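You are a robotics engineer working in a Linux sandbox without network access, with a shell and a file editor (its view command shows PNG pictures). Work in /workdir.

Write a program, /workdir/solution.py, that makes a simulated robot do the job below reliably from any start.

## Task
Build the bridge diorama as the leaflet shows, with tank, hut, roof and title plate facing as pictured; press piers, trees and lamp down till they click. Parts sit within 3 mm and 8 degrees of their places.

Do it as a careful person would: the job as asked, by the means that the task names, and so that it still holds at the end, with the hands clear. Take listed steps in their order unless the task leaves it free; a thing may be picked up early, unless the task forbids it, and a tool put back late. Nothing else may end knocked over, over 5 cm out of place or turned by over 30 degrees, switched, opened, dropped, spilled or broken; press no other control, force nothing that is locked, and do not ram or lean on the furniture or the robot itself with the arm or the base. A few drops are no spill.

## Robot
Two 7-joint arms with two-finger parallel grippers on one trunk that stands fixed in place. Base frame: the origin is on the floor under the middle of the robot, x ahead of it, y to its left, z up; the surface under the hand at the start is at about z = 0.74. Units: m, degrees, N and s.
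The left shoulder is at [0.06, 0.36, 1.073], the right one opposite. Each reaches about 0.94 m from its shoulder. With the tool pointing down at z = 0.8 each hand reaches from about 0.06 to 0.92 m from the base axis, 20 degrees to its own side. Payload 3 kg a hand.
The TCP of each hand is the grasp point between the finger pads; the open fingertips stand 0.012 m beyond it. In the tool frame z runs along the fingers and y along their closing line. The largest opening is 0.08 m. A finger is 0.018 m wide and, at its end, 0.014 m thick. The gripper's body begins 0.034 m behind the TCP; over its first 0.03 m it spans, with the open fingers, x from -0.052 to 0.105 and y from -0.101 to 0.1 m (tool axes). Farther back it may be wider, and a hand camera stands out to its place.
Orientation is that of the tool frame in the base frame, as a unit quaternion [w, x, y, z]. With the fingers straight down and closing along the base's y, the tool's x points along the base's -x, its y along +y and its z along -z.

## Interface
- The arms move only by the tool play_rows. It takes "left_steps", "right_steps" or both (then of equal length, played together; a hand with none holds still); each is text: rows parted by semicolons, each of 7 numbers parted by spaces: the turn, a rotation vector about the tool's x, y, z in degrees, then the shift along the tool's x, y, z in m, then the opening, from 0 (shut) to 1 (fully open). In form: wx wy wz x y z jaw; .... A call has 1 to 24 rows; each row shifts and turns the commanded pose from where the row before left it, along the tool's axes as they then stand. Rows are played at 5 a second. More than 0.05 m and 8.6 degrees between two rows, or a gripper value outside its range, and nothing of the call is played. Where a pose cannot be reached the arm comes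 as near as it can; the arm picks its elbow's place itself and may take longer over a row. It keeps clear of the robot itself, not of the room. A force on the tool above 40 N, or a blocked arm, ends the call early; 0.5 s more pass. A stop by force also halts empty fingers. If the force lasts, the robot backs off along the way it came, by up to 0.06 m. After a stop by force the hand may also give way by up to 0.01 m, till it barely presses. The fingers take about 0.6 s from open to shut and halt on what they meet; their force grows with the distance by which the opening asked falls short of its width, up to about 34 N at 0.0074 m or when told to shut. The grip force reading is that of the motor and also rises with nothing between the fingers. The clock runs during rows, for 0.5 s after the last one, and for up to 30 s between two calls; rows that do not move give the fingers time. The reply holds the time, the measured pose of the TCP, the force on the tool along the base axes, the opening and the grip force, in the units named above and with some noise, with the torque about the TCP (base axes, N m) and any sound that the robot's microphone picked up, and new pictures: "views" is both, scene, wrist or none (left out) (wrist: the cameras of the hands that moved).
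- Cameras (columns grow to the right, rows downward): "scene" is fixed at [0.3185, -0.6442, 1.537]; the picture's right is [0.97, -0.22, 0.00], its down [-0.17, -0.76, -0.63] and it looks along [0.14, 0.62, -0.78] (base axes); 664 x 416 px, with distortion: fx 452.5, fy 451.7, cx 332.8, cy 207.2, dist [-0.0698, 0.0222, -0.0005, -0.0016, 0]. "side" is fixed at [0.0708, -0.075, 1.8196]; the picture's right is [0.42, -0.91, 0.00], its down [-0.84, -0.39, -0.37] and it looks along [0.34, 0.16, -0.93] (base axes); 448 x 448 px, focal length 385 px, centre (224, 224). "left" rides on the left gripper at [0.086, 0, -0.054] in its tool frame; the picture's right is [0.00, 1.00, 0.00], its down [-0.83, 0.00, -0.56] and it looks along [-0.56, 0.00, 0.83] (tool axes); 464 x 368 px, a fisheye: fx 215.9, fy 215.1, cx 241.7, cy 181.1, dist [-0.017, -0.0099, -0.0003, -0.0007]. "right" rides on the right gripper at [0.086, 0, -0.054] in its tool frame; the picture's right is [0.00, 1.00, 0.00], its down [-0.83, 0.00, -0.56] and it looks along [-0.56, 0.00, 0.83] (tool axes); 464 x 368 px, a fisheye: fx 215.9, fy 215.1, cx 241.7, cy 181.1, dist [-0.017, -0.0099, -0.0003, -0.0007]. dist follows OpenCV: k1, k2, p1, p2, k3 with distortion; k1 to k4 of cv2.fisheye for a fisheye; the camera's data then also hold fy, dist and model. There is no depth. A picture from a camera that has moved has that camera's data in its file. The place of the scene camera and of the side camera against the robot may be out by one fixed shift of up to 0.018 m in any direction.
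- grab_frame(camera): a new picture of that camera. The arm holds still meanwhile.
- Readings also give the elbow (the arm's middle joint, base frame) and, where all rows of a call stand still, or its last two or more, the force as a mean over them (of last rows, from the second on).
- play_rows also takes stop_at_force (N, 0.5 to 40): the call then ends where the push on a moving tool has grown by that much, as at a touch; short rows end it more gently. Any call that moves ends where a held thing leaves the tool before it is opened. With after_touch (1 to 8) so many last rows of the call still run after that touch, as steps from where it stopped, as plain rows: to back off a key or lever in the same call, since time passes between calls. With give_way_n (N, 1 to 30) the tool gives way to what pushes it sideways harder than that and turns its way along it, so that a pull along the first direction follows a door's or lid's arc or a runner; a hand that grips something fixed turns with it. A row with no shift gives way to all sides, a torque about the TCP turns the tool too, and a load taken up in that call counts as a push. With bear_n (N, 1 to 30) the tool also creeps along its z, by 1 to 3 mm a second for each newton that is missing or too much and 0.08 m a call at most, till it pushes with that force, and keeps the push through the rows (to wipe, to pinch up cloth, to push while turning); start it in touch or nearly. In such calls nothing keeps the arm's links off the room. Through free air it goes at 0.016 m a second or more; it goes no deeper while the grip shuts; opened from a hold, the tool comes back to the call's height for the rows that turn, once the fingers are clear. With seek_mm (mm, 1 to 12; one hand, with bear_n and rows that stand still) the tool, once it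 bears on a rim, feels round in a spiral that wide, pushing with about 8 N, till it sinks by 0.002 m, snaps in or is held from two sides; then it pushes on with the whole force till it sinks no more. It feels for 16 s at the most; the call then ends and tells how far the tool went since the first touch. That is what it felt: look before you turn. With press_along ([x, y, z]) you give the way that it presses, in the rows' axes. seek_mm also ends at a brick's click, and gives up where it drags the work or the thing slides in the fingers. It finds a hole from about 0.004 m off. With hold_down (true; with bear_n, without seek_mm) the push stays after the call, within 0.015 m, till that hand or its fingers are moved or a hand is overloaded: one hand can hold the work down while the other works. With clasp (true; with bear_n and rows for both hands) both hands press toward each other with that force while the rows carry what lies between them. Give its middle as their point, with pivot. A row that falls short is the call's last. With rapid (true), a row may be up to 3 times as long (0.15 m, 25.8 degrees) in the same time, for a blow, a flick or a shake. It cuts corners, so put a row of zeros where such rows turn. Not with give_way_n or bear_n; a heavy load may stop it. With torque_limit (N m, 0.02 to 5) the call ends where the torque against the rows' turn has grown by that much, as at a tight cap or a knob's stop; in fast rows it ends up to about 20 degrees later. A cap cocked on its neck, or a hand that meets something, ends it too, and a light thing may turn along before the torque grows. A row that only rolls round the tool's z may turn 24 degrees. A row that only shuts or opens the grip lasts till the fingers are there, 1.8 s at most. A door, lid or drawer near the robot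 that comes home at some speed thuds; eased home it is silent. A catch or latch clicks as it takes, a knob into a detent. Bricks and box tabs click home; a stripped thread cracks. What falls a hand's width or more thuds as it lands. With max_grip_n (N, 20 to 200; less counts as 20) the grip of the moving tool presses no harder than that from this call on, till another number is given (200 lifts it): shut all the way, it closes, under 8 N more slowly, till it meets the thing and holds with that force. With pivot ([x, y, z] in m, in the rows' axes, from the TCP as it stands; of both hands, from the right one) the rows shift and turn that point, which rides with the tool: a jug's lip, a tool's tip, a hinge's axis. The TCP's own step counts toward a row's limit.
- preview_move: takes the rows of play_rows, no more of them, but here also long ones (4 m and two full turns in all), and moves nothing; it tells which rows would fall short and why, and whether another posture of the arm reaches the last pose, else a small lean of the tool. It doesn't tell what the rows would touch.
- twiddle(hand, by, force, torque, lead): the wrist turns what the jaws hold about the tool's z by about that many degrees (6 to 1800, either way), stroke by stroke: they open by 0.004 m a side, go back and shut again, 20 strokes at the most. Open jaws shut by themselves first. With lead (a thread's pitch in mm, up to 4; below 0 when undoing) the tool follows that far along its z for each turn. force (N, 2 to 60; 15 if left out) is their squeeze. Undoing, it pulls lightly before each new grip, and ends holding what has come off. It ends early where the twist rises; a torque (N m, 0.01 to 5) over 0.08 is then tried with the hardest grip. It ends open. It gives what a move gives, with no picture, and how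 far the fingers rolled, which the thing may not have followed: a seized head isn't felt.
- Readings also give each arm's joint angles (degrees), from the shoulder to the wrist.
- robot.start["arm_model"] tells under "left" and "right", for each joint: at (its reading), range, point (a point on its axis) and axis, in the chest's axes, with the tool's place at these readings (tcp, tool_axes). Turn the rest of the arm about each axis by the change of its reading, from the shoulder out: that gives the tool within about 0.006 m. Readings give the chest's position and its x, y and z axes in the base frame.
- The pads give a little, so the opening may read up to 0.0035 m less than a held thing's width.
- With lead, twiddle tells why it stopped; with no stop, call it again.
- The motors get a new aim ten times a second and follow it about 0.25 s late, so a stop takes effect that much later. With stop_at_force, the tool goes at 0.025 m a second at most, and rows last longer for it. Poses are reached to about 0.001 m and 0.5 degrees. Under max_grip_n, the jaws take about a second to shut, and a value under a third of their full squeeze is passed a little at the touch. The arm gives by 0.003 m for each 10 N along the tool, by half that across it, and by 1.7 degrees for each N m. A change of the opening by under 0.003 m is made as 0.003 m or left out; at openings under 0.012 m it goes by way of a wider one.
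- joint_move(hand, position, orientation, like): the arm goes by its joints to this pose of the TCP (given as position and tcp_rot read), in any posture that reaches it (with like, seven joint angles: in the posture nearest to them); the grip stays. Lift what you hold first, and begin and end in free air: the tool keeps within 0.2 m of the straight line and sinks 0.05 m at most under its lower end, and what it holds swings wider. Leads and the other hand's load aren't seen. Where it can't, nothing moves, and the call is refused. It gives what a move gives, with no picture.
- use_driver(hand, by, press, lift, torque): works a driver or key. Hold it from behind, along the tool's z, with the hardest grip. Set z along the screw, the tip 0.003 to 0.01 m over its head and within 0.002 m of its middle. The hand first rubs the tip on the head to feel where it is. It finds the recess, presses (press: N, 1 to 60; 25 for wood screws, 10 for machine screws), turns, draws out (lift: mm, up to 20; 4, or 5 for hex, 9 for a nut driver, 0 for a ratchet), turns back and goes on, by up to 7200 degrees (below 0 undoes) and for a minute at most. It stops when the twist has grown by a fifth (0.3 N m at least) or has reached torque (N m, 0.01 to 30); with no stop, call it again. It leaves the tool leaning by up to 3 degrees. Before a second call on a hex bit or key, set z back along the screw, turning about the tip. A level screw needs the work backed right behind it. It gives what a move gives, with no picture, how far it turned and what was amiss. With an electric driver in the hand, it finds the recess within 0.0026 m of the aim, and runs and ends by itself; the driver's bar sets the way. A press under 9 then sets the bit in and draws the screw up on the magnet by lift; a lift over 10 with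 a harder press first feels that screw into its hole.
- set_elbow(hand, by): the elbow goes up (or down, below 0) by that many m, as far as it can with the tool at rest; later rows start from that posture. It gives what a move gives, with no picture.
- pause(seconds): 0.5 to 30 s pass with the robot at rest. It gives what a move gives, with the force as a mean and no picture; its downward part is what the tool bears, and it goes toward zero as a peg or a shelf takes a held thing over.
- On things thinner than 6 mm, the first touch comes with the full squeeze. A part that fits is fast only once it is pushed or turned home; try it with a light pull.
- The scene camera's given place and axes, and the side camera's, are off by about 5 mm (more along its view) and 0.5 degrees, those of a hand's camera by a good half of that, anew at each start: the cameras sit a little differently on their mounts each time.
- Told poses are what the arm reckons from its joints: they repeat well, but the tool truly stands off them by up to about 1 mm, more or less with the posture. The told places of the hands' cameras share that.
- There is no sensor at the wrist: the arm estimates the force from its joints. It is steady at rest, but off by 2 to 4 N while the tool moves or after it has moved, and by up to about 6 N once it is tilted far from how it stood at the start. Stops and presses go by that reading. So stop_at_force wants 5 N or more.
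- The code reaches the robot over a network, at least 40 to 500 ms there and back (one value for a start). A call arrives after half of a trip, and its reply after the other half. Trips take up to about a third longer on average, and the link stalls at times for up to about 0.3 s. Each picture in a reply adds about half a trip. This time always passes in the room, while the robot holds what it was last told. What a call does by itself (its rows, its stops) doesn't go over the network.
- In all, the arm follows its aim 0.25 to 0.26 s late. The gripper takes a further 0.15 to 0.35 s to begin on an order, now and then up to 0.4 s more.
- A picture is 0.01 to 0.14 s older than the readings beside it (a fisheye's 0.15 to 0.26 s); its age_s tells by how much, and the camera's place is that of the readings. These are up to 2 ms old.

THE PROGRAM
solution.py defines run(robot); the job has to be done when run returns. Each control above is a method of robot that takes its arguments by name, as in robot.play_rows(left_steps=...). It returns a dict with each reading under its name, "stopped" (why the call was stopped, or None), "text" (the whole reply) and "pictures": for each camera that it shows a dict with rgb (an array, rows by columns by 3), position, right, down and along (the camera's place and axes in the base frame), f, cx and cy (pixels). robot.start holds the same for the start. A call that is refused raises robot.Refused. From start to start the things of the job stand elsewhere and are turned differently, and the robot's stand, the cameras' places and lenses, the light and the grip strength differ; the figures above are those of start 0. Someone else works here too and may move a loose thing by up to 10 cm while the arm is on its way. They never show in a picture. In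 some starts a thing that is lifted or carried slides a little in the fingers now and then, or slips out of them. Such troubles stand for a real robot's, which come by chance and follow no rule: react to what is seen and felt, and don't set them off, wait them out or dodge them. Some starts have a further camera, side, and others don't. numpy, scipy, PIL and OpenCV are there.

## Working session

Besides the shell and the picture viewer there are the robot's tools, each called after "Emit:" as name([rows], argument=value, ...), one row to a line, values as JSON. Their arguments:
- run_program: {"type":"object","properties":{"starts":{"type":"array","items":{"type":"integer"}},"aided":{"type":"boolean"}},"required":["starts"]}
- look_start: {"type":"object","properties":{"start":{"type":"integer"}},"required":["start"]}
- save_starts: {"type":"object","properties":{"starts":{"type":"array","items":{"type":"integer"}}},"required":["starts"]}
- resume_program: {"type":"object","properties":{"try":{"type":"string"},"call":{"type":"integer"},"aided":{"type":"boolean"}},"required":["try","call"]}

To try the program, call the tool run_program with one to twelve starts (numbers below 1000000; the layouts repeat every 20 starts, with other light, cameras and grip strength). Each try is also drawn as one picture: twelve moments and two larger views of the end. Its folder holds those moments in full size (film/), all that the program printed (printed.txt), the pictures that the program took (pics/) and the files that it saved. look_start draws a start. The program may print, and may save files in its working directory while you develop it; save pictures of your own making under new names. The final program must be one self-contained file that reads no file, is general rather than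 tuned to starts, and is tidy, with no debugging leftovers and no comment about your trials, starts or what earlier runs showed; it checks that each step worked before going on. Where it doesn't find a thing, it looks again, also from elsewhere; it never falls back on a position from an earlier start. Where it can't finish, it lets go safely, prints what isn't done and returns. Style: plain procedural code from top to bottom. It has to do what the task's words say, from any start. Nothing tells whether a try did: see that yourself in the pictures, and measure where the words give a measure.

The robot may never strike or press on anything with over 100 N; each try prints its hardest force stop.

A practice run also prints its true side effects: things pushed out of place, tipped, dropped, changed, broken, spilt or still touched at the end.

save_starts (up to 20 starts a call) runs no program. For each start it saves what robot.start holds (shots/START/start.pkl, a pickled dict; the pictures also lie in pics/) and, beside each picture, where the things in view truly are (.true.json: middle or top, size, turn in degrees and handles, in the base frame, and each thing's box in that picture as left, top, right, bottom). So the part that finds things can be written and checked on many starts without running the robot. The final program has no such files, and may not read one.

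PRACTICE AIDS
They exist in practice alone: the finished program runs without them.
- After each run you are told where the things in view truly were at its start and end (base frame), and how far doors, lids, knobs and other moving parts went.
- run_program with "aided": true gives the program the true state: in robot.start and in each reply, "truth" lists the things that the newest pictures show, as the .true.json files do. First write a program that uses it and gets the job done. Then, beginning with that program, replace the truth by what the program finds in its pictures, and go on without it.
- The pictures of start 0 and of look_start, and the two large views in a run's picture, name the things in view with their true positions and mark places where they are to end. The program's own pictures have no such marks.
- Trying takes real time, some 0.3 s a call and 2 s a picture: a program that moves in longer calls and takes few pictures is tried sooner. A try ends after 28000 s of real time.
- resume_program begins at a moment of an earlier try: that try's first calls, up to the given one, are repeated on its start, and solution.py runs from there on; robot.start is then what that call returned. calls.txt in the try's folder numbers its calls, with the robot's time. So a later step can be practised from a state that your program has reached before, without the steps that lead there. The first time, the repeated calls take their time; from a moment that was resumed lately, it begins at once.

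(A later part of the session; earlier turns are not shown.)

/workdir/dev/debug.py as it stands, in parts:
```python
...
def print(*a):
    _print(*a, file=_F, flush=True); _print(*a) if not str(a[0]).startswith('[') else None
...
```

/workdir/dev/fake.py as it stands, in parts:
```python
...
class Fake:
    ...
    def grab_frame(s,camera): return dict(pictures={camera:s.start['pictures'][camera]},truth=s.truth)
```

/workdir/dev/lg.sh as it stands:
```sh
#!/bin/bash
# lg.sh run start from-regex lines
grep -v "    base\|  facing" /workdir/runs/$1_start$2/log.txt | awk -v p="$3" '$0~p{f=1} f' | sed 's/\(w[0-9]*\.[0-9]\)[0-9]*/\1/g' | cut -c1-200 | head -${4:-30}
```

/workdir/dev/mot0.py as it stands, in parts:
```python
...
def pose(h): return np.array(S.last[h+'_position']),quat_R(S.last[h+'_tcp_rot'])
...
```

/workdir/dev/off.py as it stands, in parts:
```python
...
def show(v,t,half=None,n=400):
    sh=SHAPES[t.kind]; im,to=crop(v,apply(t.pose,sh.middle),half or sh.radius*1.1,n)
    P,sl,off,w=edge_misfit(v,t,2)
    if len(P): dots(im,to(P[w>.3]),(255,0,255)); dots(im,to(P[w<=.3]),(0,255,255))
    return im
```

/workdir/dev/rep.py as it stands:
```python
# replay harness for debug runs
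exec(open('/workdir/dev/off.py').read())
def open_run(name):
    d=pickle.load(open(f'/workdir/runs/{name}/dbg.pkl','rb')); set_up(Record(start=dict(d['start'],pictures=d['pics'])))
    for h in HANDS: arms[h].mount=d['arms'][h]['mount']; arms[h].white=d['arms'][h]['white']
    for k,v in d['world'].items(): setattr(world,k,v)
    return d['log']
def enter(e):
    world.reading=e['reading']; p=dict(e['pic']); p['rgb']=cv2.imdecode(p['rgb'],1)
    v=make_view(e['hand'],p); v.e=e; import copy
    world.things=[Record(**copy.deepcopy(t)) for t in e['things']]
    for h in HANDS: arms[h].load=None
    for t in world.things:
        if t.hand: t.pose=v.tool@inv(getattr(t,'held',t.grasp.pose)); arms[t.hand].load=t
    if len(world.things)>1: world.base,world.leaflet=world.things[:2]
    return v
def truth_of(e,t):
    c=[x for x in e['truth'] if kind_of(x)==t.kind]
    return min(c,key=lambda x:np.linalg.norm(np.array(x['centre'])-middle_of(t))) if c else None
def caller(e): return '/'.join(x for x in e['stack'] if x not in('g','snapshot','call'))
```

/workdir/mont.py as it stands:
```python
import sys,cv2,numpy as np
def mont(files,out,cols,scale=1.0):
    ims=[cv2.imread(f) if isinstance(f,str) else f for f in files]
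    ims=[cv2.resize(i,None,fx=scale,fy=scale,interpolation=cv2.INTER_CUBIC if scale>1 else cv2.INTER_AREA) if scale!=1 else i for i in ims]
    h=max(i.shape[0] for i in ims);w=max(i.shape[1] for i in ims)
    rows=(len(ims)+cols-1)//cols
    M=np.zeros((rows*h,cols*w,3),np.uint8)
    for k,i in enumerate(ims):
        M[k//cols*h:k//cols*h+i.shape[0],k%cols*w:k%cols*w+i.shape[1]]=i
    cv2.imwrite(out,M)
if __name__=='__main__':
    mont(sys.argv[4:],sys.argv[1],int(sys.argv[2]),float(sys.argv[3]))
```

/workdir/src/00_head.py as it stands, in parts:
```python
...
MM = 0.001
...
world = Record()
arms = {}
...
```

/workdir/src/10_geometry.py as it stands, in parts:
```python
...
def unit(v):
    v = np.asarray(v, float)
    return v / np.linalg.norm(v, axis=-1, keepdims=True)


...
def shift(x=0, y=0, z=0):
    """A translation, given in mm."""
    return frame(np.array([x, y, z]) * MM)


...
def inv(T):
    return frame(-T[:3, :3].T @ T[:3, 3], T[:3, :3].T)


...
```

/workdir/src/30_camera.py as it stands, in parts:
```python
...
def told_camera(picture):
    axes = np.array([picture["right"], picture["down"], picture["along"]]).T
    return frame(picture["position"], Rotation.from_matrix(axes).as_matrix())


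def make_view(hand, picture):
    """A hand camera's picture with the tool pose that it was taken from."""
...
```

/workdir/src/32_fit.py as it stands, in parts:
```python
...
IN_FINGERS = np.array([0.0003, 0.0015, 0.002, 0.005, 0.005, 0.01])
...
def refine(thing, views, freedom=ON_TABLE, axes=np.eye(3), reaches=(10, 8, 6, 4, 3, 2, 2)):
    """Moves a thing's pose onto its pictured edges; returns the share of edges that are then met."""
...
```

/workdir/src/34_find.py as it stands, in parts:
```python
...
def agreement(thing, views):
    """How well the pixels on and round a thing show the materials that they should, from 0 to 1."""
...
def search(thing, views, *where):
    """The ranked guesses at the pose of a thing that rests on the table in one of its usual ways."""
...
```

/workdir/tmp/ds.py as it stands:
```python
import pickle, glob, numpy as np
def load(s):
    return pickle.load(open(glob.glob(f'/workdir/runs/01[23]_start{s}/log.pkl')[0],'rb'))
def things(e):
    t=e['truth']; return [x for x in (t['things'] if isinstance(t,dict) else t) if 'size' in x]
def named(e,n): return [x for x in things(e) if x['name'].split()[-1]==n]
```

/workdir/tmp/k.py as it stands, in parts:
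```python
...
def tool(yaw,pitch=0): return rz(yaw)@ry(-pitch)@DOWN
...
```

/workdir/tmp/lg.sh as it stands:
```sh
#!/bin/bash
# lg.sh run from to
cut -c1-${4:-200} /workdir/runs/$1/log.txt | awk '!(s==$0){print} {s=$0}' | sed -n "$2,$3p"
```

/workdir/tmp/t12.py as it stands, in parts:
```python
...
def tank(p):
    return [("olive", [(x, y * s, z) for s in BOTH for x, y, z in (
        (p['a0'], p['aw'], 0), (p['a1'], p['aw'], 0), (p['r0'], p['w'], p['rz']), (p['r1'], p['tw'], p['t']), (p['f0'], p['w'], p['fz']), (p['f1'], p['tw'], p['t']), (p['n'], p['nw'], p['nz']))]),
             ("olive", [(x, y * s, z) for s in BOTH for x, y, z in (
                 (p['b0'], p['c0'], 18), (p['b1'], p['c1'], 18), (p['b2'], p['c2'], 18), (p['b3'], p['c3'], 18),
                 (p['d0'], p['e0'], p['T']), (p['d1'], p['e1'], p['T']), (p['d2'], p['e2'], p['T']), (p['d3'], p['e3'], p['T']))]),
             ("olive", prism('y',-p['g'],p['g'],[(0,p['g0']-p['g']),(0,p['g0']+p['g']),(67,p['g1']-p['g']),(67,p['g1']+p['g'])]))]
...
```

Emit:
run_program(starts=[40,41], aided=true)

```text
start 40: the program ran to its end; ended at 1062 s after 564 calls; force stops 0; side effects: none; picture: runs/020_start40/film.png
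truly, at the start (base frame, m): diorama base middle [0.466, 0.149, 0.765], turned -93.0 degrees; bridge truss middle [0.638, 0.405, 0.757], turned -76.0 degrees; bridge truss middle [0.524, 0.446, 0.757], turned -92.0 degrees; bridge deck middle [0.441, 0.447, 0.745], turned -94.0 degrees; guard hut middle [0.282, 0.052, 0.757], turned -152.0 degrees; hut roof middle [0.645, -0.266, 0.751], turned -112.0 degrees; title plate middle [0.355, -0.346, 0.749], turned -151.0 degrees; forest green model middle [0.354, -0.264, 0.757], turned 169.0 degrees; bridge pier middle [0.346, 0.399, 0.75], turned -168.0 degrees; model tree middle [0.596, -0.17, 0.753], turned 140.0 degrees; bridge pier middle [0.31, 0.524, 0.75], turned 150.0 degrees; model tree middle [0.406, -0.165, 0.753], turned -90.0 degrees; model street lamp middle [0.342, -0.098, 0.748], turned 74.0 degrees; diorama leaflet middle [0.762, 0.089, 0.873], turned -90.0 degrees; yellow flock jar middle [0.836, 0.47, 0.776], turned -74.0 degrees; blue retail carton middle [0.856, -0.253, 0.815], turned -92.0 degrees
truly, at the end (base frame, m): diorama base middle [0.466, 0.149, 0.765], turned -93.0 degrees; bridge truss middle [0.502, 0.148, 0.791], turned 87.0 degrees; bridge truss middle [0.431, 0.151, 0.791], turned 87.0 degrees; bridge deck middle [0.467, 0.149, 0.78], turned -93.0 degrees; guard hut middle [0.518, 0.027, 0.799], turned -93.0 degrees; hut roof middle [0.518, 0.027, 0.82], turned -92.0 degrees; title plate middle [0.394, 0.153, 0.763], turned -92.0 degrees; forest green model middle [0.466, 0.142, 0.798], turned -93.0 degrees; bridge pier middle [0.468, 0.189, 0.767], turned 87.0 degrees; model tree middle [0.53, 0.269, 0.822], turned 46.0 degrees; bridge pier middle [0.465, 0.109, 0.767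], turned -93.0 degrees; model tree middle [0.415, 0.26, 0.822], turned 170.0 degrees; model street lamp middle [0.416, 0.05, 0.816], turned 47.0 degrees
truly, parts that move: green gift box lid flap turns from 90 (shut) to 0 (open) degrees: 0 at the start, 0 to 0 on the way, 0 at the end; green gift box lid turns from 90 (shut) to 0 (open) degrees: 0 at the start, 0 to 0 on the way, 0 at the end; green gift box left lid wing turns from 90 (shut) to 0 (open) degrees: 0 at the start, 0 to 0 on the way, 0 at the end; green gift box right lid wing turns from 90 (shut) to 0 (open) degrees: 0 at the start, 0 to 0 on the way, 0 at the end
Setback: the fingers met something beside the deck.
The diorama is built.

start 41: the program ran to its end; ended at 848 s after 485 calls; force stops 0; side effects: none; picture: runs/020_start41/film.png
truly, at the start (base frame, m): diorama base middle [0.578, 0.083, 0.765], turned 8.0 degrees; bridge truss middle [0.672, 0.353, 0.757], turned -71.0 degrees; bridge truss middle [0.793, 0.326, 0.757], turned -76.0 degrees; bridge deck middle [0.596, 0.31, 0.745], turned -93.0 degrees; guard hut middle [0.535, -0.438, 0.757], turned 139.0 degrees; hut roof middle [0.488, -0.189, 0.751], turned -168.0 degrees; title plate middle [0.518, -0.354, 0.749], turned 80.0 degrees; forest green model middle [0.856, -0.367, 0.757], turned -130.0 degrees; bridge pier middle [0.49, 0.4, 0.75], turned 165.0 degrees; model tree middle [0.571, -0.106, 0.753], turned -166.0 degrees; bridge pier middle [0.503, 0.253, 0.75], turned -84.0 degrees; model tree middle [0.738, -0.247, 0.753], turned 111.0 degrees; model street lamp middle [0.442, -0.362, 0.748], turned 139.0 degrees
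truly, at the end (base frame, m): diorama base middle [0.577, 0.084, 0.765], turned 8.0 degrees; bridge truss middle [0.573, 0.12, 0.791], turned 8.0 degrees; bridge truss middle [0.582, 0.049, 0.791], turned -172.0 degrees; bridge deck middle [0.578, 0.085, 0.78], turned -172.0 degrees; guard hut middle [0.689, 0.157, 0.799], turned 8.0 degrees; hut roof middle [0.689, 0.157, 0.82], turned -172.0 degrees; title plate middle [0.587, 0.013, 0.763], turned 7.0 degrees; forest green model middle [0.584, 0.086, 0.798], turned 8.0 degrees; bridge pier middle [0.617, 0.09, 0.767], turned 8.0 degrees; model tree middle [0.478, 0.014, 0.822], turned 38.0 degrees; bridge pier middle [0.538, 0.079, 0.767], turned 8.0 degrees; model tree middle [0.449, 0.125, 0.822], turned 38.0 degrees; model street lamp middle [0.685, 0.052, 0.816], turned 7.0 degrees
truly, parts that move: green gift box lid flap turns from 90 (shut) to 0 (open) degrees: 0 at the start, 0 to 0 on the way, 0 at the end; green gift box lid turns from 90 (shut) to 0 (open) degrees: 0 at the start, 0 to 0 on the way, 0 at the end; green gift box left lid wing turns from 90 (shut) to 0 (open) degrees: 0 at the start, 0 to 0 on the way, 0 at the end
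Setback: the roof has slipped out of the fingers.
The diorama is built.
```

```bash
cd /workdir; dev/lg.sh 020 41 "PLAN tank" 50
```

```text
[189 331s p39] PLAN tank cpu 0.4: insert r 0.2 w50 tilt15 at [ 856.4 -367.1] gcost 0.3 > r 1.0 w50 tilt15 at [584.3  85.4]
[194 343s p40]   spot tank True cpu 1.5 est-true [-0.5  0.  -0.9] yaw -0.6 tilt 0.0/0
[197 350s p40]     shut right gap 49.5
[198 351s p40]   pick True gap 49.5
[202 357s p41]   load gap 49.5 slid [ 0.1 -0.1  0.7] est-true [0.6 0.2 0.5] yaw 0.1 tilt 0.2/0
[205 361s p42]   load gap 49.5 slid [-0.1 -0.4  0.8] est-true [ 0.5 -0.5  0.7] yaw -0.2 tilt 0.0/0
[207 366s p42]     TAP tank height 0.9 F [-2.4  0.   2.7] TRUE off base-axes [-0.1  1.  -0.1] tap-axes [0.1 -1.0] yaw 0.0 tilt 0
[211 370s p43]   SEATED tank True TRUE on base [7.2 1. ] foot 42.0 mid 58.0 yaw 0.0 tilt 0
[211 370s p43] PLAN truss cpu 1.0: insert l 0.1 w5 tilt15 at [672.9 353.1] gcost 0.3 > l 0.3 w5 tilt15 at [572.5 119.2]
[216 381s p44]   spot truss True cpu 0.5 est-true [-0.3 -0.3 -0.1] yaw -0.0 tilt 0.0/0
[219 386s p44]     shut left gap 4.3
[220 388s p44]   pick True gap 4.3
[223 392s p45]   load gap 4.3 slid [-0.1  0.9  0.3] est-true [ 0.6  0.4 -0.3] yaw 0.1 tilt 1.3/2
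[226 396s p46]   load gap 4.3 slid [-0.2  0.7 -0.3] est-true [ 0.1  0.2 -0.6] yaw -0.4 tilt 0.5/1
[228 401s p46]     TAP truss height -0.2 F [-0.9 -0.5  1.8] TRUE off base-axes [0.1 0.3 0.2] tap-axes [0.1 0.3] yaw 0.0 tilt 1
[232 405s p47]   SEATED truss True TRUE on base [ 0.1 36.3] foot 34.0 mid 51.0 yaw 0.0 tilt 0
[232 405s p47] PLAN truss cpu 0.9: insert l 0.1 w5 tilt15 at [793.7 326.5] gcost 0.3 > l 0.4 w5 tilt15 at [582.   48.9]
[236 411s p48]   spot truss True cpu 0.6 est-true [-0.1  0.3 -0.1] yaw 0.2 tilt 0.0/0
[239 416s p48]     shut left gap 4.3
[240 418s p48]   pick True gap 4.3
[244 424s p49]   load gap 4.3 slid [-0.2  0.9 -0.2] est-true [ 0.  -0.  -0.7] yaw 0.3 tilt 1.2/2
[247 429s p50]   load gap 4.3 slid [-0.4  0.7 -1.2] est-true [-0.3 -0.  -1.9] yaw -0.4 tilt 0.4/1
[249 433s p50]     TAP truss height -1.0 F [-0.1  1.4  3.5] TRUE off base-axes [0.1 0.6 0.2] tap-axes [0.1 0.6] yaw 0.0 tilt 1
[253 437s p51]   SEATED truss True TRUE on base [  0.1 -35.4] foot 34.0 mid 51.0 yaw -180.0 tilt 0
[253 437s p51] PLAN plate cpu 0.5: insert r 1.0 w76 tilt15 at [ 518.4 -354.2] gcost 0.3 > r 1.7 w76 tilt15 at [586.8  13.1]
[258 446s p52]   spot plate True cpu 0.7 est-true [ 0.  -0.5  0.4] yaw 0.4 tilt 0.0/0
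[261 452s p52]     shut right gap 75.3
[262 454s p52]   pick True gap 75.3
[265 458s p53]   load gap 75.3 slid [-0.3  0.   1.1] est-true [-0.6  0.1  1.2] yaw -0.2 tilt 0.3/0
[268 463s p54]   load gap 75.3 slid [-0.4  0.3  0.9] est-true [-0.2  0.3  0.3] yaw -0.2 tilt 0.2/0
[270 467s p54]     TAP plate height 0.9 F [-0.7  0.   3.1] TRUE off base-axes [ 0.   0.3 -0.1] tap-axes [0.3 -0.0] yaw 0.0 tilt 0
[274 471s p55]   SEATED plate True TRUE on base [ -1.  -71.6] foot 14.0 mid 23.0 yaw -1.0 tilt 0
[274 471s p55] PLAN hut cpu 0.5: insert r 0.1 w36 tilt15 at [ 534.8 -438.1] gcost 0.3 > r 0.4 w36 tilt15 at [688.4 157.2]
[278 477s p56]   spot hut True cpu 1.8 est-true [-0.5 -0.3  0. ] yaw -0.3 tilt 0.0/0
[281 482s p57]   pick False gap 48.0
[281 482s p57] PLAN hut cpu 0.5: insert r 0.1 w36 tilt15 at [ 534.5 -438.3] gcost 0.3 > r 0.4 w36 tilt15 at [688.4 157.2]
[285 491s p58]   spot hut True cpu 2.2 est-true [0.1 0.1 0. ] yaw -0.3 tilt 0.0/0
[288 498s p58]     shut right gap 35.9
[289 500s p58]   pick True gap 35.9
[292 506s p59]   load gap 35.9 slid [ 0.  -0.4  0.6] est-true [ 0.5 -0.2  0.2] yaw -0.3 tilt 0.4/0
[295 510s p60]   load gap 35.9 slid [-0.1 -0.4  0.5] est-true [ 0.3 -1.1  0. ] yaw -0.3 tilt 0.3/0
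[297 515s p60]     TAP hut height 0.0 F [-1.2 -0.1  8.2] TRUE off base-axes [ 1.1 -0.2  0. ] tap-axes [-1.1 0.2] yaw 0.0 tilt 0
[302 519s p61]   SEATED hut True TRUE on base [121.1  56.7] foot 42.0 mid 59.0 yaw 0.0 tilt 0
[302 519s p61] PLAN roof cpu 0.6: insert l 0.3 w42 tilt0 at [ 488.6 -188.7] gcost 0.0 > l 1.0 w42 tilt0 at [688.7 156.1]
[307 530s p62]   spot roof True cpu 0.8 est-true [ 0.5 -0.2  0.6] yaw 0.3 tilt 0.0/0
[310 536s p62]     shut left gap 42.1
[311 536s p62]    play_rows stopped: stopped in row 5 (left hand): the held thing left the tool; the commanded pose is now the measured one heard: None
Setback: the roof has slipped out of the fingers.
[326 559s p66]   examined roof True cpu 6 at [ 488.6 -189.2] est-true [0.1 0.4 0.6] yaw 0.3 tilt 0.0/0
[326 559s p66] PLAN roof cpu 0.5: insert l 0.3 w42 tilt0 at [ 487.1 -208.6] gcost 0.0 > l 1.0 w42 tilt0 at [688.7 156.1]
```

```bash
cd /workdir && dev/lg.sh 020 40 "PLAN lamp" 100 | grep -v "shut\|load gap"; sed -n 500,684p runs/019_start40/calls.txt | awk '{printf "%s:%s ", $1, substr($4,1,1)}'
```

```text
[345 625s p69] PLAN lamp cpu 5.8: lay r 1.5 w4 tilt46 at [ 371.4 -111.9] gcost 0.0 > r 0.2 w4 tilt47 at [301.4 -80. ]
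[349 637s p70]   spot lamp True cpu 0.8 est-true [-0.   0.1  0.6]  tilt 92.7/93
[353 645s p70]   pick True gap 2.5
[354 645s p70]   REFUSED joint_move it found no way there; nothing moved
[363 660s p71] PLAN lamp cpu 4.1: insert l 0.3 w4 tilt0 at [301.4 -80. ] gcost 0.0 > l 0.1 w4 tilt0 at [415.2  49.4]
[368 672s p72]   spot lamp True cpu 0.9 est-true [-0.8  0.3  0.5]  tilt 0.0/0
[372 680s p72]   pick True gap 3.8
[380 693s p74]     TAP lamp height 1.8 F [-0.7 -1.5  2.1] TRUE off base-axes [0.5 1.3 1.5] tap-axes [0.5 1.3] yaw -40.0 tilt 0
[384 698s p74]     press True F 22.9 (unloaded -0.8)
[387 703s p74] PLAN tree cpu 4.4: lay r 0.6 w26 tilt38 at [ 405.6 -204.8] gcost 0.0 > r 0.2 w26 tilt50 at [ 414.2 -140. ]
[392 717s p75]   spot tree True cpu 0.9 est-true [ 0.2 -0.7  1.1]  tilt 88.0/90
[396 725s p75]   pick True gap 25.9
[397 725s p75]   REFUSED joint_move it found no way there; nothing moved
[406 740s p76] PLAN tree cpu 2.9: insert r 0.1 w26 tilt0 at [ 414.2 -140. ] gcost 0.0 > r 0.4 w26 tilt0 at [414.5 260. ]
[411 753s p77]   spot tree True cpu 0.9 est-true [0.2 0.9 0.5]  tilt 0.0/0
[411 753s p77]   pick False gap 43.9
[411 753s p77] PLAN tree cpu 3.7: insert r 0.1 w26 tilt0 at [ 415.2 -139.1] gcost 0.0 > r 0.4 w26 tilt0 at [414.5 260. ]
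[415 766s p78]   spot tree True cpu 0.9 est-true [ 0.7 -0.1  0.5]  tilt 0.0/0
[415 766s p78]   pick False gap 43.9
[415 766s p78] PLAN tree cpu 3.6: insert r 0.1 w26 tilt0 at [ 415.7 -140.1] gcost 0.0 > r 0.4 w26 tilt0 at [414.5 260. ]
[419 775s p79]   spot tree True cpu 0.8 est-true [0.9 0.3 0.5]  tilt 0.0/0
[423 784s p79]   pick True gap 25.7
[432 801s p81]     TAP tree height 1.3 F [0.1 0.7 2.2] TRUE off base-axes [-0.2  0.3  1.5] tap-axes [0.3 -0.1] yaw -6.0 tilt 0
[437 808s p81]     press True F 18.1 (unloaded 2.2)
[440 813s p81] PLAN tree cpu 6.3: lay r 0.1 w27.9 tilt0 at [ 565.5 -145. ] gcost 0.1 > r 0.1 w27.9 tilt0 at [ 464.7 -140. ]
[445 827s p82]   spot tree True cpu 0.8 est-true [-0.6  0.6  1.1]  tilt 88.0/90
[449 834s p82]   pick True gap 25.7
[457 845s p83] PLAN tree cpu 4.3: lay r 0.1 w26 tilt28 at [ 464.7 -140. ] gcost 0.0 > r 0.2 w26 tilt60 at [ 444.2 -140. ]
[461 857s p84]   spot tree True cpu 1.0 est-true [-0.7  0.4  0.1]  tilt 88.0/90
[465 865s p84]   pick True gap 25.6
[473 880s p85] PLAN tree cpu 3.5: insert l 0.3 w26 tilt0 at [ 444.2 -140. ] gcost 0.0 > l 0.0 w26 tilt0 at [529.3 268.2]
[478 892s p86]   spot tree True cpu 1.0 est-true [-0.9  0.   0.5]  tilt 0.0/0
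[478 892s p86]   pick False gap 43.7
[478 892s p86] PLAN tree cpu 3.7: insert l 0.3 w26 tilt0 at [ 444.1 -141. ] gcost 0.0 > l 0.0 w26 tilt0 at [529.3 268.2]
[482 900s p87]   spot tree True cpu 0.9 est-true [-1.   0.1  0.5]  tilt 0.0/0
[482 900s p87]   pick False gap 43.7
[482 900s p87] PLAN tree cpu 3.6: insert l 0.3 w26 tilt0 at [ 444.  -140.9] gcost 0.0 > l 0.0 w26 tilt0 at [529.3 268.2]
[486 908s p88]   spot tree True cpu 1.0 est-true [-1.   0.2  0.5]  tilt 0.0/0
[486 908s p88]   pick False gap 43.7
[498 927s p92]   examined tree True cpu 5 at [ 444.  -140.8] est-true [-1.1  0.1  0.5]  tilt 0.0/0
[498 927s p92] PLAN tree cpu 3.9: insert l 0.3 w26 tilt0 at [ 443.9 -140.9] gcost 0.0 > l 0.0 w26 tilt0 at [529.3 268.2]
[502 940s p93]   spot tree True cpu 0.3 est-true [-1.1  0.1  0.5]  tilt 0.0/0
[502 940s p93]   pick False gap 43.7
[502 940s p93] PLAN tree cpu 4.1: insert l 0.3 w26 tilt0 at [ 443.9 -140.9] gcost 0.0 > l 0.0 w26 tilt0 at [529.3 268.2]
[506 948s p94]   spot tree True cpu 0.3 est-true [-1.   0.   0.5]  tilt 0.0/0
[506 948s p94]   pick False gap 43.7
[506 948s p94] PLAN tree cpu 3.9: insert l 0.3 w26 tilt0 at [ 444. -141.] gcost 0.0 > l 0.0 w26 tilt0 at [529.3 268.2]
[510 956s p95]   spot tree True cpu 0.2 est-true [-1.   0.   0.5]  tilt 0.0/0
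[510 956s p95]   pick False gap 43.7
[523 973s p99]   examined tree True cpu 5 at [ 444. -141.] est-true [-1.   0.   0.5]  tilt 0.0/0
[523 973s p99] PLAN tree cpu 4.0: insert l 0.3 w26 tilt0 at [ 444. -141.] gcost 0.0 > l 0.0 w26 tilt0 at [529.3 268.2]
[528 989s p100]   spot tree True cpu 0.3 est-true [-1.1  0.4  0.5]  tilt 0.0/0
[528 989s p100]   pick False gap 43.7
[528 989s p100] PLAN tree cpu 3.9: insert l 0.3 w26 tilt0 at [ 443.9 -140.6] gcost 0.0 > l 0.0 w26 tilt0 at [529.3 268.2]
[532 997s p101]   spot tree True cpu 0.3 est-true [-1.1  0.2  0.5]  tilt 0.0/0
[536 1005s p101]   pick True gap 25.6
[545 1019s p103]     TAP tree height 2.2 F [-2.8 -2.   0. ] TRUE off base-axes [-0.2 -0.3  1.5] tap-axes [-0.4 0.0] yaw -39.0 tilt 0
[548 1023s p103]     press True F 15.5 (unloaded -1.1)
[563 1046s p107]   SITS roof True est-true [-0.9  0.2  0.6] yaw -0.6 tilt 0.0/0 TRUE on base [119.1  58.3] foot 69.0 mid 80.0 yaw 1.0 tilt 0
[563 1046s p107]   SITS plate True est-true [-0.4 -0.1  0.2] yaw -0.6 tilt 0.0/0 TRUE on base [ -0.2 -72.1] foot 14.0 mid 23.0 yaw 1.0 tilt 0
[563 1046s p107]   SITS truss True est-true [-1.4  0.3 -0.1] yaw 0.4 tilt 0.0/0 TRUE on base [ -0.2 -35.1] foot 34.0 mid 51.0 yaw -180.0 tilt 0
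[563 1046s p107]   SITS truss True est-true [-0.5  0.  -0.1] yaw 0.4 tilt 0.0/0 TRUE on base [-0.9 36. ] foot 34.0 mid 51.0 yaw -180.0 tilt 0
[563 1046s p107]   SITS tank True est-true [-0.8  0.4  0.1] yaw 0.4 tilt 0.0/0 TRUE on base [7.  0.4] foot 42.0 mid 58.0 yaw 0.0 tilt 0
The diorama is built.
[564 1062s p107] END cpu 234
500:j 501:p 502:p 503:g 504:j 505:p 506:p 507:g 508:j 509:p 510:p 511:g 512:j 513:p 514:g 515:j 516:p 517:g 518:j 519:p 520:g 521:j 522:j 523:p 524:g 525:j 526:j 527:p 528:p 529:g 530:j 531:p 532:p 533:g 534:j 535:p 536:p 537:g 538:j 539:p 540:g 541:j 542:p 543:g 544:j 545:p 546:g 547:j 548:p 549:g 550:j 551:p 552:p 553:g 554:j 555:p 556:p 557:g 558:j 559:p 560:p 561:g 562:j 563:p 564:g 565:j 566:p 567:g 568:j 569:p 570:g 571:j 572:p 573:g 574:j 575:p 576:p 577:g 578:j 579:p 580:p 581:g 582:j 583:p 584:p 585:g 586:j 587:p 588:g 589:j 590:p 591:g 592:j 593:p 594:g 595:j 596:j 597:p 598:g 599:j 600:j 601:p 602:p 603:g 604:j 605:p 606:p 607:g 608:j 609:p 610:p 611:g 612:j 613:p 614:g 615:j 616:p 617:g 618:j 619:p 620:g 621:j 622:j 623:p 624:g 625:j 626:j 627:p 628:p 629:g 630:j 631:p 632:p 633:g 634:j 635:p 636:p 637:g 638:j 639:p 640:g 641:j 642:p 643:g 644:j 645:p 646:g 647:j 648:j 649:p 650:g 651:j 652:j 653:p 654:p 655:g 656:j 657:p 658:p 659:g 660:j 661:p 662:p 663:g 664:j 665:p 666:g 667:j 668:p 669:g 670:j 671:p 672:g 673:j 674:j 675:p 676:g 677:j 678:j 679:p 680:p 681:g 682:j 
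```

```bash
cd /workdir && cat > tmp/t61.py <<'E'
import glob,re,collections,numpy as np
D=collections.defaultdict(list)
for f in sorted(glob.glob('runs/01[3-8]*/log.txt')+glob.glob('runs/02*/log.txt')):
    for l in open(f):
        m=re.search(r'TAP (\w+) height (\S+) F .* TRUE off base-axes \[\s*(\S+)\s+(\S+)\s+([-\d.]+)\s*\]',l)
        if m: D[m[1]].append((float(m[2]),float(m[5]),f))
for k,v in D.items():
    a=np.array([x[:2] for x in v]); 
    print(k,len(a))
    for t in np.unique(np.round(a[:,1])):
        s=a[np.round(a[:,1])==t,0]; print(f'   true {t:.0f}: n {len(s)} read {s.min():.1f} .. {np.median(s):.1f} .. {s.max():.1f}')
E
python3 tmp/t61.py
```

```text
pier 66
   true 0: n 1 read 0.6 .. 0.6 .. 0.6
   true 1: n 4 read 0.7 .. 1.2 .. 1.6
   true 2: n 61 read 0.1 .. 1.3 .. 3.0
deck 56
   true 1: n 31 read -0.6 .. 1.0 .. 1.8
   true 3: n 2 read 3.3 .. 3.4 .. 3.5
   true 4: n 21 read 1.6 .. 2.3 .. 4.6
   true 5: n 1 read 2.7 .. 2.7 .. 2.7
   true 7: n 1 read 4.8 .. 4.8 .. 4.8
tank 689
   true -0: n 28 read -0.2 .. 0.1 .. 0.9
   true 1: n 2 read -0.0 .. 0.1 .. 0.2
   true 3: n 55 read 2.8 .. 5.4 .. 6.0
   true 4: n 574 read 2.7 .. 3.3 .. 5.8
   true 5: n 3 read 5.1 .. 6.3 .. 7.0
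   true 6: n 26 read 5.9 .. 8.7 .. 9.1
   true 8: n 1 read 8.0 .. 8.0 .. 8.0
truss 67
   true 0: n 38 read -1.8 .. 0.5 .. 1.6
   true 1: n 19 read -1.7 .. 0.3 .. 1.5
   true 2: n 3 read 0.5 .. 0.7 .. 2.4
   true 3: n 6 read 0.7 .. 4.7 .. 7.3
   true 4: n 1 read 1.4 .. 1.4 .. 1.4
plate 782
   true -0: n 2 read 0.5 .. 0.7 .. 0.9
   true 1: n 19 read 0.2 .. 0.8 .. 2.6
   true 2: n 96 read 0.1 .. 3.5 .. 9.3
   true 3: n 114 read 3.1 .. 3.9 .. 6.3
   true 4: n 28 read 3.6 .. 4.8 .. 6.9
   true 5: n 245 read 3.9 .. 5.5 .. 6.0
   true 6: n 151 read 5.1 .. 6.2 .. 7.5
   true 7: n 127 read 6.0 .. 6.6 .. 7.1
hut 54
   true 0: n 26 read -0.4 .. 0.2 .. 0.5
   true 4: n 1 read 4.7 .. 4.7 .. 4.7
   true 5: n 3 read 4.9 .. 5.0 .. 5.0
   true 6: n 3 read 4.8 .. 4.9 .. 5.0
   true 7: n 21 read 6.0 .. 7.9 .. 8.3
roof 25
   true -1: n 6 read -0.1 .. 0.2 .. 0.4
   true 0: n 14 read 0.1 .. 0.4 .. 0.6
   true 1: n 5 read 0.0 .. 0.5 .. 0.7
lamp 24
   true 2: n 24 read 1.0 .. 1.6 .. 2.1
tree 213
   true 2: n 45 read 0.7 .. 1.5 .. 2.9
   true 6: n 89 read 4.9 .. 6.1 .. 6.9
   true 8: n 54 read 7.3 .. 8.3 .. 10.3
   true 10: n 25 read 8.7 .. 9.5 .. 10.5
```

```bash
cd /workdir && for f in runs/01[0-8]*/log.txt runs/02*/log.txt; do grep -A4 "left the tool" $f | grep -v "    base\|facing" | grep "left the tool\|examined\|Setback" | cut -c1-170 | sed "s#^#${f:5:11} #; s/the commanded pose is now the measured one//"; done | head -120; sed -n 225,282p runs/019_start41/calls.txt | awk '{printf "%s:%s:%s ", $1, $2, substr($4,1,1)}'
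```

```text
015_start0/ [180 281s p35]    play_rows stopped: stopped in row 5 (left hand): the held thing left the tool;  heard: None
015_start0/ [348 514s p71]    joint_move stopped: stopped (right hand): the held thing left the tool;  heard: thud
015_start4/ [189 348s p35]    play_rows stopped: stopped in row 5 (right hand): the held thing left the tool;  heard: None
016_start0/ [62 117s p17]    play_rows stopped: stopped in row 5 (right hand): the held thing left the tool;  heard: None
016_start0/ [72 135s p19]   examined pier True cpu 6 at [345.3 400. ] est-true [ 0.4  0.5 -0. ]  tilt 90.0/90
016_start0/ [324 493s p62]    play_rows stopped: stopped in row 4 (right hand): the held thing left the tool;  heard: None
016_start0/ [339 511s p66]   examined roof True cpu 6 at [ 644.1 -266.4] est-true [ 0.4 -0.7  0.6] yaw 0.2 tilt 0.0/0
016_start13 [68 126s p18]    play_rows stopped: stopped in row 1 (left hand): the held thing left the tool;  heard: None
016_start13 [85 152s p22]   examined pier True cpu 9 at [452.3 670.1] est-true [-0.3  0.  -0. ]  tilt 90.0/90
016_start14 [401 640s p74]    joint_move stopped: stopped (left hand): the held thing left the tool;  heard: None
016_start14 [416 660s p78]   examined plate True cpu 4 at [558.8 306.8] est-true [-0.7 -0.   0.3] yaw -0.5 tilt 0.0/0
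016_start14 [424 676s p79]    play_rows stopped: stopped in row 4 (left hand): the held thing left the tool;  heard: None
016_start14 [442 703s p84]   examined plate True cpu 4 at [551.  330.5] est-true [-0.4 -0.4 -0.6]  tilt 89.8/90
016_start16 [322 524s p60]    joint_move stopped: stopped (right hand): the held thing left the tool;  heard: None
016_start16 [339 549s p64]   examined lamp True cpu 5 at [ 496.2 -184.2] est-true [-0.5 -1.3  0.6]  tilt 92.7/93
016_start17 [97 189s p21]    play_rows stopped: stopped in row 5 (left hand): the held thing left the tool;  heard: None
016_start17 [113 210s p25]   examined pier True cpu 9 at [382.1 685.8] est-true [ 0.4 -1.9 -0. ]  tilt 90.0/90
016_start17 [121 230s p26]    play_rows stopped: stopped in row 5 (left hand): the held thing left the tool;  heard: None
016_start17 [137 250s p30]   examined pier True cpu 7 at [434.9 677.1] est-true [ 0.6 -0.8 -0. ] yaw -0.3 tilt 0.0/0
016_start17 [300 509s p56]    play_rows stopped: stopped in row 4 (right hand): the held thing left the tool;  heard: None
016_start17 [315 528s p60]   examined plate True cpu 4 at [ 475. -276.] est-true [-0.3  0.6 -0.6]  tilt 106.7/111
016_start18 [1145 1412s p219]    play_rows stopped: stopped in row 5 (left hand): the held thing left the tool;  heard: None
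016_start18 [1163 1436s p224]   examined plate True cpu 5 at [554.1 383.8] est-true [ 0.3 -0.1 -1.2]  tilt 87.6/90
017_start21 [90 162s p23]    play_rows stopped: stopped in row 4 (left hand): the held thing left the tool;  heard: None
017_start21 [106 182s p27]   examined pier True cpu 8 at [577.  475.5] est-true [-0.5 -0.2 -0. ] yaw 0.4 tilt 0.0/0
017_start21 [375 612s p79]    joint_move stopped: stopped (left hand): the held thing left the tool;  heard: None
017_start21 [391 634s p83]   examined roof True cpu 8 at [597.1 -63.1] est-true [ 0.3 -0.8 -0.5]  tilt 150.0/149
017_start22 [432 723s p76]    play_rows stopped: stopped in row 1 (left hand): the held thing left the tool;  heard: None
017_start22 [450 747s p80]   examined tree True cpu 6 at [529.3 504.5] est-true [ 0.  -0.4  0.1]  tilt 88.0/90
017_start24 [287 533s p56]    joint_move stopped: stopped (left hand): the held thing left the tool;  heard: None
017_start24 [303 559s p60]   examined plate True cpu 7 at [543.3 -43.3] est-true [-0.1  0.5  0.4]  tilt 90.3/90
017_start26 [224 385s p41]    play_rows stopped: stopped in row 5 (right hand): the held thing left the tool;  heard: None
017_start26 [240 408s p45]   examined tank True cpu 6 at [ 576.8 -223. ] est-true [-0.9  0.3 -0.9] yaw 0.2 tilt 0.0/0
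017_start35 [94 173s p24]    play_rows stopped: stopped in row 1 (left hand): the held thing left the tool;  heard: None
017_start35 [113 205s p29]   examined pier True cpu 9 at [496.9 534.8] est-true [-0.3  0.2  0. ] yaw 0.4 tilt 0.0/0
017_start37 [244 411s p47]    joint_move stopped: stopped (left hand): the held thing left the tool;  heard: thud
017_start37 [261 432s p51]   examined truss True cpu 6 at [539.8 445.1] est-true [-0.1  0.3 -0.2] yaw -0.1 tilt 0.0/0
017_start37 [337 560s p65]    play_rows stopped: stopped in row 4 (left hand): the held thing left the tool;  heard: None
017_start37 [352 583s p69]   examined roof True cpu 7 at [290.2 -32.8] est-true [-0.3 -0.2  0.6] yaw 0.1 tilt 0.0/0
017_start37 [519 876s p93]    joint_move stopped: stopped (right hand): the held thing left the tool;  heard: thud
017_start37 [536 901s p97]   examined tree True cpu 5 at [ 482.4 -107.1] est-true [-1.   0.   0.1]  tilt 88.0/90
018_start28 [485 866s p88]    play_rows stopped: stopped in row 5 (left hand): the held thing left the tool;  heard: None
018_start28 Setback: the truss has slipped out of the fingers.
018_start28 [502 889s p92]   examined truss True cpu 6 at [392.  249.9] est-true [ 0.1  0.2 -0.2] yaw -0.1 tilt 0.0/0
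018_start28 [686 1254s p124]    play_rows stopped: stopped in row 5 (left hand): the held thing left the tool;  heard: None
018_start28 Setback: the hut has slipped out of the fingers.
018_start28 [704 1277s p128]   examined hut True cpu 13 at [406.7  70.6] est-true [-0.3 -0.2 -0.3]  tilt 89.6/90
018_start30 [75 139s p21]    joint_move stopped: stopped (right hand): the held thing left the tool;  heard: None
018_start30 Setback: the pier has slipped out of the fingers.
018_start30 [90 160s p25]   examined pier True cpu 12 at [251.5 173.1] est-true [-0.1 -0.7 -0. ]  tilt 90.0/90
018_start30 [1680 2533s p326]    play_rows stopped: stopped in row 3 (left hand): the held thing left the tool;  heard: None
018_start30 Setback: the plate has slipped out of the fingers.
018_start30 [1695 2554s p330]   examined plate True cpu 6 at [338.8  49.2] est-true [ 0.1 -0.4 -0.4] yaw 0.1 tilt 7.9/0
018_start32 [411 777s p75]    play_rows stopped: stopped in row 2 (right hand): the held thing left the tool;  heard: None
018_start32 Setback: the truss has slipped out of the fingers.
018_start32 [426 798s p79]   examined truss True cpu 5 at [ 387.3 -124.9] est-true [-0.8  0.5 -0.1] yaw 0.1 tilt 0.0/0
018_start33 [240 403s p44]    play_rows stopped: stopped in row 4 (left hand): the held thing left the tool;  heard: None
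018_start33 Setback: the pier has slipped out of the fingers.
018_start33 [260 438s p49]   examined pier True cpu 11 at [391.6 685.1] est-true [-0.2 -0.4 -0. ] yaw 0.2 tilt 0.0/0
018_start36 [74 160s p21]    play_rows stopped: stopped in row 5 (right hand): the held thing left the tool;  heard: None
018_start36 Setback: the pier has slipped out of the fingers.
018_start36 [83 174s p23]   examined pier True cpu 6 at [258.4 266.4] est-true [ 0.7 -0.7 -0. ]  tilt 90.0/90
020_start41 [311 536s p62]    play_rows stopped: stopped in row 5 (left hand): the held thing left the tool;  heard: None
020_start41 Setback: the roof has slipped out of the fingers.
020_start41 [326 559s p66]   examined roof True cpu 6 at [ 488.6 -189.2] est-true [0.1 0.4 0.6] yaw 0.3 tilt 0.0/0
225:409.4:j 226:412.5:j 227:413.5:p 228:413.7:g 229:417.2:p 230:418.1:p 231:418.3:g 232:419.8:p 233:421.8:p 234:422.9:p 235:423.8:p 236:423.9:g 237:425.5:p 238:427.2:p 239:428.3:p 240:429.2:p 241:429.4:g 242:431.0:p 243:432.6:p 244:433.7:p 245:434.6:p 246:434.8:g 247:436.3:p 248:437.9:p 249:439.1:p 250:440.0:p 251:440.2:g 252:441.7:p 253:443.2:p 254:444.3:p 255:445.2:p 256:445.4:g 257:446.9:p 258:448.7:p 259:449.8:p 260:450.7:p 261:450.9:g 262:452.4:p 263:454.0:p 264:455.1:p 265:456.0:p 266:456.2:g 267:457.7:p 268:459.6:p 269:460.7:p 270:461.6:p 271:461.8:g 272:463.3:p 273:465.1:p 274:466.2:p 275:467.1:p 276:467.3:g 277:468.8:p 278:470.7:p 279:471.8:p 280:472.7:p 281:473.0:g 282:475.2:p 
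```

```bash
cd /workdir && cat > solution.py <<'E'
def run(robot):
    s = robot.start
    print({k: v for k, v in s.items() if k.startswith('right') or k in ('stopped', 'time')})
    r = robot.grab_frame(camera='right')
    t = r.get('truth', []); t = t['things'] if isinstance(t, dict) else t
    for x in t:
        if any(w in x['name'] for w in ('deck', 'green model', 'base', 'pier')): print(x['name'], x['centre'], x['yaw'], x['tilt'], x['foot_top_z'])
E
```

```text
(no output)
```

Emit:
resume_program(try="019_start41", call=233, aided=true)

```text
start 41: the program ran to its end; ended at 422 s after 1 calls; force stops 0; side effects: dio tank is still touched; picture: runs/021_start41/film.png
truly, at the start (base frame, m): diorama base middle [0.578, 0.083, 0.765], turned 8.0 degrees; bridge truss middle [0.672, 0.353, 0.757], turned -71.0 degrees; bridge truss middle [0.793, 0.326, 0.757], turned -76.0 degrees; bridge deck middle [0.596, 0.31, 0.745], turned -93.0 degrees; guard hut middle [0.535, -0.438, 0.757], turned 139.0 degrees; hut roof middle [0.488, -0.189, 0.751], turned -168.0 degrees; title plate middle [0.518, -0.354, 0.749], turned 80.0 degrees; forest green model middle [0.856, -0.367, 0.757], turned -130.0 degrees; bridge pier middle [0.49, 0.4, 0.75], turned 165.0 degrees; model tree middle [0.571, -0.106, 0.753], turned -166.0 degrees; bridge pier middle [0.503, 0.253, 0.75], turned -84.0 degrees; model tree middle [0.738, -0.247, 0.753], turned 111.0 degrees; model street lamp middle [0.442, -0.362, 0.748], turned 139.0 degrees
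truly, at the end (base frame, m): diorama base middle [0.578, 0.083, 0.765], turned 8.0 degrees; bridge truss middle [0.672, 0.353, 0.757], turned -71.0 degrees; bridge truss middle [0.793, 0.326, 0.757], turned -76.0 degrees; bridge deck middle [0.578, 0.083, 0.78], turned -172.0 degrees; guard hut middle [0.535, -0.438, 0.757], turned 139.0 degrees; hut roof middle [0.488, -0.189, 0.751], turned -168.0 degrees; title plate middle [0.518, -0.354, 0.749], turned 80.0 degrees; forest green model middle [0.585, 0.084, 0.798], turned 7.0 degrees; bridge pier middle [0.617, 0.089, 0.767], turned 8.0 degrees; model tree middle [0.571, -0.106, 0.753], turned -166.0 degrees; bridge pier middle [0.538, 0.078, 0.767], turned 8.0 degrees; model tree middle [0.738, -0.247, 0.753], turned 111.0 degrees; model street lamp middle [0.442, -0.362, 0.748], turned 139.0 degrees; diorama leaflet middle [0.918, -0.014, 0.873], turned -88.0 degrees
{'stopped': "stopped in row 6 (right hand): the force on the tool changed by as much as was asked; the commanded pose now lies on the row's line, as far along as the tool got", 'time': 421.8, 'right_position': [0.5701, 0.0821, 0.8121], 'right_tcp_rot': [0.015, 0.989, 0.064, -0.132], 'right_contact_force': [0.2, -0.1, 1.9], 'right_moment': [0.03, -0.05, 0.21], 'right_finger_gap': 0.0491, 'right_grasp_force': 28.8, 'right_joint angles': [32.8, 49.0, 8.3, 82.0, 1.3, 62.8, -149.2], 'right_elbow': [0.299, -0.1919, 1.2189], "right joints allow a turn about the tool's z of": [290.0, -80.0]}
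diorama base [0.578, 0.083, 0.765] 8.0 0 [0.74, 0.791]
bridge deck [0.578, 0.083, 0.78] -172.0 0 [0.774, 0.785]
forest green model [0.585, 0.084, 0.798] 7.0 0 [0.782, 0.815]
bridge pier [0.617, 0.089, 0.767] 8.0 0 [0.754, 0.781]
bridge pier [0.538, 0.078, 0.767] 8.0 0 [0.754, 0.781]
```

```bash
cd /workdir && cat dev/off.py; ls runs/019_start41/pics | grep png | tail -42 | head -12; sed -n 205,232p runs/019_start41/calls.txt | awk '{printf "%s:%s:%s ", $1, $2, substr($4,1,1)}'
```

```text
# offline harness: exec sources, load dataset views
import sys,glob; sys.path[:0]=['/workdir','/workdir/tmp','/workdir/dev']
for f in sorted(glob.glob('/workdir/src/*.py')): exec(compile(open(f).read(),f,'exec'))
from ds import load,things as tthings,named
from mont import mont
import pickle,time
np.set_printoptions(precision=2,suppress=True,linewidth=200)
KIND={'diorama base':'base','bridge pier':'pier','bridge deck':'deck','bridge truss':'truss','forest green model':'tank','title plate':'plate','model tree':'tree'}
def kind_of(x):
    n=x['name'].split()[-1]; n={'model':'tank'}.get(n,n)
    if x['name']=='diorama leaflet': return 'leaflet'
    return n if n in SHAPES and n!='leaflet' else None
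def true_thing(x):
    k=kind_of(x); c=np.array(x['centre'])
    if x['tilt']>45:
        T=frame(c)@turn('z',x['yaw']+180)@turn('y',x['tilt'])@frame(-SHAPES[k].middle)
        if k=='pier': T[2,3]=TABLE+.010
        if k=='tree': T[2,3]=TABLE+.013
    else: T=on_table(c[0],c[1],x['yaw'])
    return Record(kind=k,name=k,pose=T,hand=None,truth=x)
def true_things(e): return [true_thing(x) for x in tthings(e) if kind_of(x) in SHAPES]
def open_start(s):
    d=load(s); set_up(Record(start=dict(d['start'],pictures=d['pics']))); vs=[]
    for e in d['log']:
        world.reading=e['reading']; v=make_view(e['hand'],e['pic']); v.tag=e['tag']; v.e=e; vs.append(v)
    return vs
def crop(v,tgt,half,n=400):
    p=camera(v)[:3,3]; d=np.array(tgt)-p; L=np.linalg.norm(d); d/=L
    r=unit(np.cross(d,camera(v)[:3,1]*-1)); u=np.cross(d,r)
    g=(np.arange(n)-n/2+.5)/(n/2)*half
    uv=project(v,np.array(tgt)+g[None,:,None]*r+g[:,None,None]*u).astype(np.float32)
    im=cv2.remap(v.rgb[...,::-1].copy(),uv,None,cv2.INTER_CUBIC)
    im=np.clip(255*(im.clip(0)/255)**.7,0,255).astype(np.uint8)
    def to(P):
        Q=P-p; return np.c_[Q@r,Q@u]/(Q@d)[:,None]*L/half*n/2+n/2-.5
    return im,to
def dots(im,xy,col=(255,0,255),s=2):
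    for x,y in np.round(xy).astype(int):
        if 0<=x<im.shape[1] and 0<=y<im.shape[0]: im[y:y+s,x:x+s]=col
GRID=np.stack(np.meshgrid(np.arange(464.),np.arange(368.)),-1)
def whiten(vs):
    for h in HANDS:
        px=[]
        for v in vs:
            if v.hand==h and v.tag=='survey':
                uv=GRID[::4,::4].reshape(-1,2); P=on_level(v,rays(v,uv)); ok=usable(v,uv)&(P[:,0]>.42)&(P[:,0]<.7)&(abs(P[:,1])<.55)
                px.append(v.rgb[::4,::4].reshape(-1,3)[ok])
        px=np.concatenate(px); arms[h].white=np.median(px,0)
        for _ in range(2):
            t=tones(Record(hand=h),px); arms[h].white=px[(np.hypot(t[0],t[1])<.015)&(t[2]>-.4)].mean(0)
def set_world(e):
    world.things=true_things(e)
    for i,t in enumerate(world.things): t.name=t.kind+str(i)
    return world.things
def show(v,t,half=None,n=400):
    sh=SHAPES[t.kind]; im,to=crop(v,apply(t.pose,sh.middle),half or sh.radius*1.1,n)
    P,sl,off,w=edge_misfit(v,t,2)
    if len(P): dots(im,to(P[w>.3]),(255,0,255)); dots(im,to(P[w<=.3]),(0,255,255))
    return im
196_left.png
204_left.png
207_left.png
221_left.png
229_left.png
232_left.png
239_left.png
242_left.png
245_left.png
251_right.png
259_right.png
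263_right.png
205:372.5:p 206:373.8:p 207:375.3:p 208:376.2:p 209:376.4:g 210:380.0:j 211:380.9:p 212:381.1:g 213:385.2:j 214:386.2:p 215:386.4:g 216:392.6:j 217:396.8:j 218:398.1:p 219:399.0:p 220:399.2:g 221:401.6:p 222:403.7:p 223:405.4:p 224:407.9:p 225:409.4:j 226:412.5:j 227:413.5:p 228:413.7:g 229:417.2:p 230:418.1:p 231:418.3:g 232:419.8:p 
```

```bash
cd /workdir && cat >> dev/rep.py <<'E'
def from_pics(run,name,gap=49.5):
    import json
    p=json.load(open(f'/workdir/runs/{run}/pics/{name}.json')); p['rgb']=cv2.imread(f'/workdir/runs/{run}/pics/{name}.png')[...,::-1]
    h=name.split('_')[1]; tool=told_camera(p)@inv(arms[h].told_mount)
    world.reading={h+'_position':tool[:3,3],h+'_finger_gap':gap*MM}
    return make_view(h,p)
E
cat > tmp/t62.py <<'E'
exec(open('/workdir/dev/rep.py').read())
L=open_run('020_start41'); v0=enter(L[40]); tank=[t for t in world.things if t.kind=='tank'][0]
ims=[]
def fit(v,z0):
    tank.pose=shift(z=z0)@v.tool@inv(tank.grasp.pose); p0=v.tool@inv(tank.grasp.pose)
    level = unit(np.cross(v.tool[:3, 1], (0, 0, 1)))
    q=refine(tank,[v],IN_FINGERS,np.array([level, np.cross((0, 0, 1), level), (0, 0, 1)]).T)
    return round(q,2),round(agreement(tank,[v]),2),(tank.pose[:3,3]-p0[:3,3])/MM
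for v in [v0]+[from_pics('019_start41',n) for n in ('259_right','263_right','268_right')]:
    print('tool',v.tool[:3,3]/MM)
    for z in (0,-3,-6,-9,-12): print(z,fit(v,z))
    fit(v,0); ims.append(show(v,tank,0.07,450))
cv2.imwrite('tmp/a.png',np.hstack(ims))
E
export OMP_NUM_THREADS=1 OPENBLAS_NUM_THREADS=1; python3 tmp/t62.py
```

```text
tool [569.3  83.3 871.6]
0 (np.float64(0.32), np.float64(0.62), array([ 0.11, -0.09,  0.65]))
-3 (np.float64(0.19), np.float64(0.59), array([ 0.23, -0.06, -1.58]))
-6 (np.float64(0.2), np.float64(0.57), array([-0.05,  0.12, -5.02]))
-9 (np.float64(0.21), np.float64(0.57), array([ 0.32,  0.23, -7.57]))
-12 (np.float64(0.2), np.float64(0.54), array([  0.17,  -0.26, -12.13]))
tool [568.98  83.48 872.22]
0 (np.float64(0.15), np.float64(0.61), array([ 0.13, -0.45,  0.27]))
-3 (np.float64(0.25), np.float64(0.63), array([-0.1 , -0.04, -3.9 ]))
-6 (np.float64(0.25), np.float64(0.64), array([ 0.23, -0.12, -7.24]))
-9 (np.float64(0.31), np.float64(0.65), array([ -0.52,  -0.62, -12.  ]))
-12 (np.float64(0.28), np.float64(0.66), array([  0.09,  -0.5 , -11.88]))
tool [568.34  83.44 815.29]
0 (np.float64(0.19), np.float64(0.59), array([-0.05, -0.2 , -0.76]))
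-3 (np.float64(0.22), np.float64(0.61), array([ 0.01, -0.11, -2.89]))
-6 (np.float64(0.25), np.float64(0.63), array([ 0.39, -0.03, -6.14]))
-9 (np.float64(0.27), np.float64(0.66), array([-0.24, -0.44, -9.67]))
-12 (np.float64(0.27), np.float64(0.66), array([-0.23, -0.43, -9.74]))
tool [568.13  81.8  817.21]
0 (np.float64(0.15), np.float64(0.56), array([-0.38, -0.39, -1.03]))
-3 (np.float64(0.2), np.float64(0.57), array([-0.01, -0.08, -2.79]))
-6 (np.float64(0.22), np.float64(0.58), array([ 0.04, -0.46, -6.92]))
-9 (np.float64(0.26), np.float64(0.61), array([-0.38, -0.46, -9.54]))
-12 (np.float64(0.26), np.float64(0.61), array([-0.45, -0.33, -9.82]))
```

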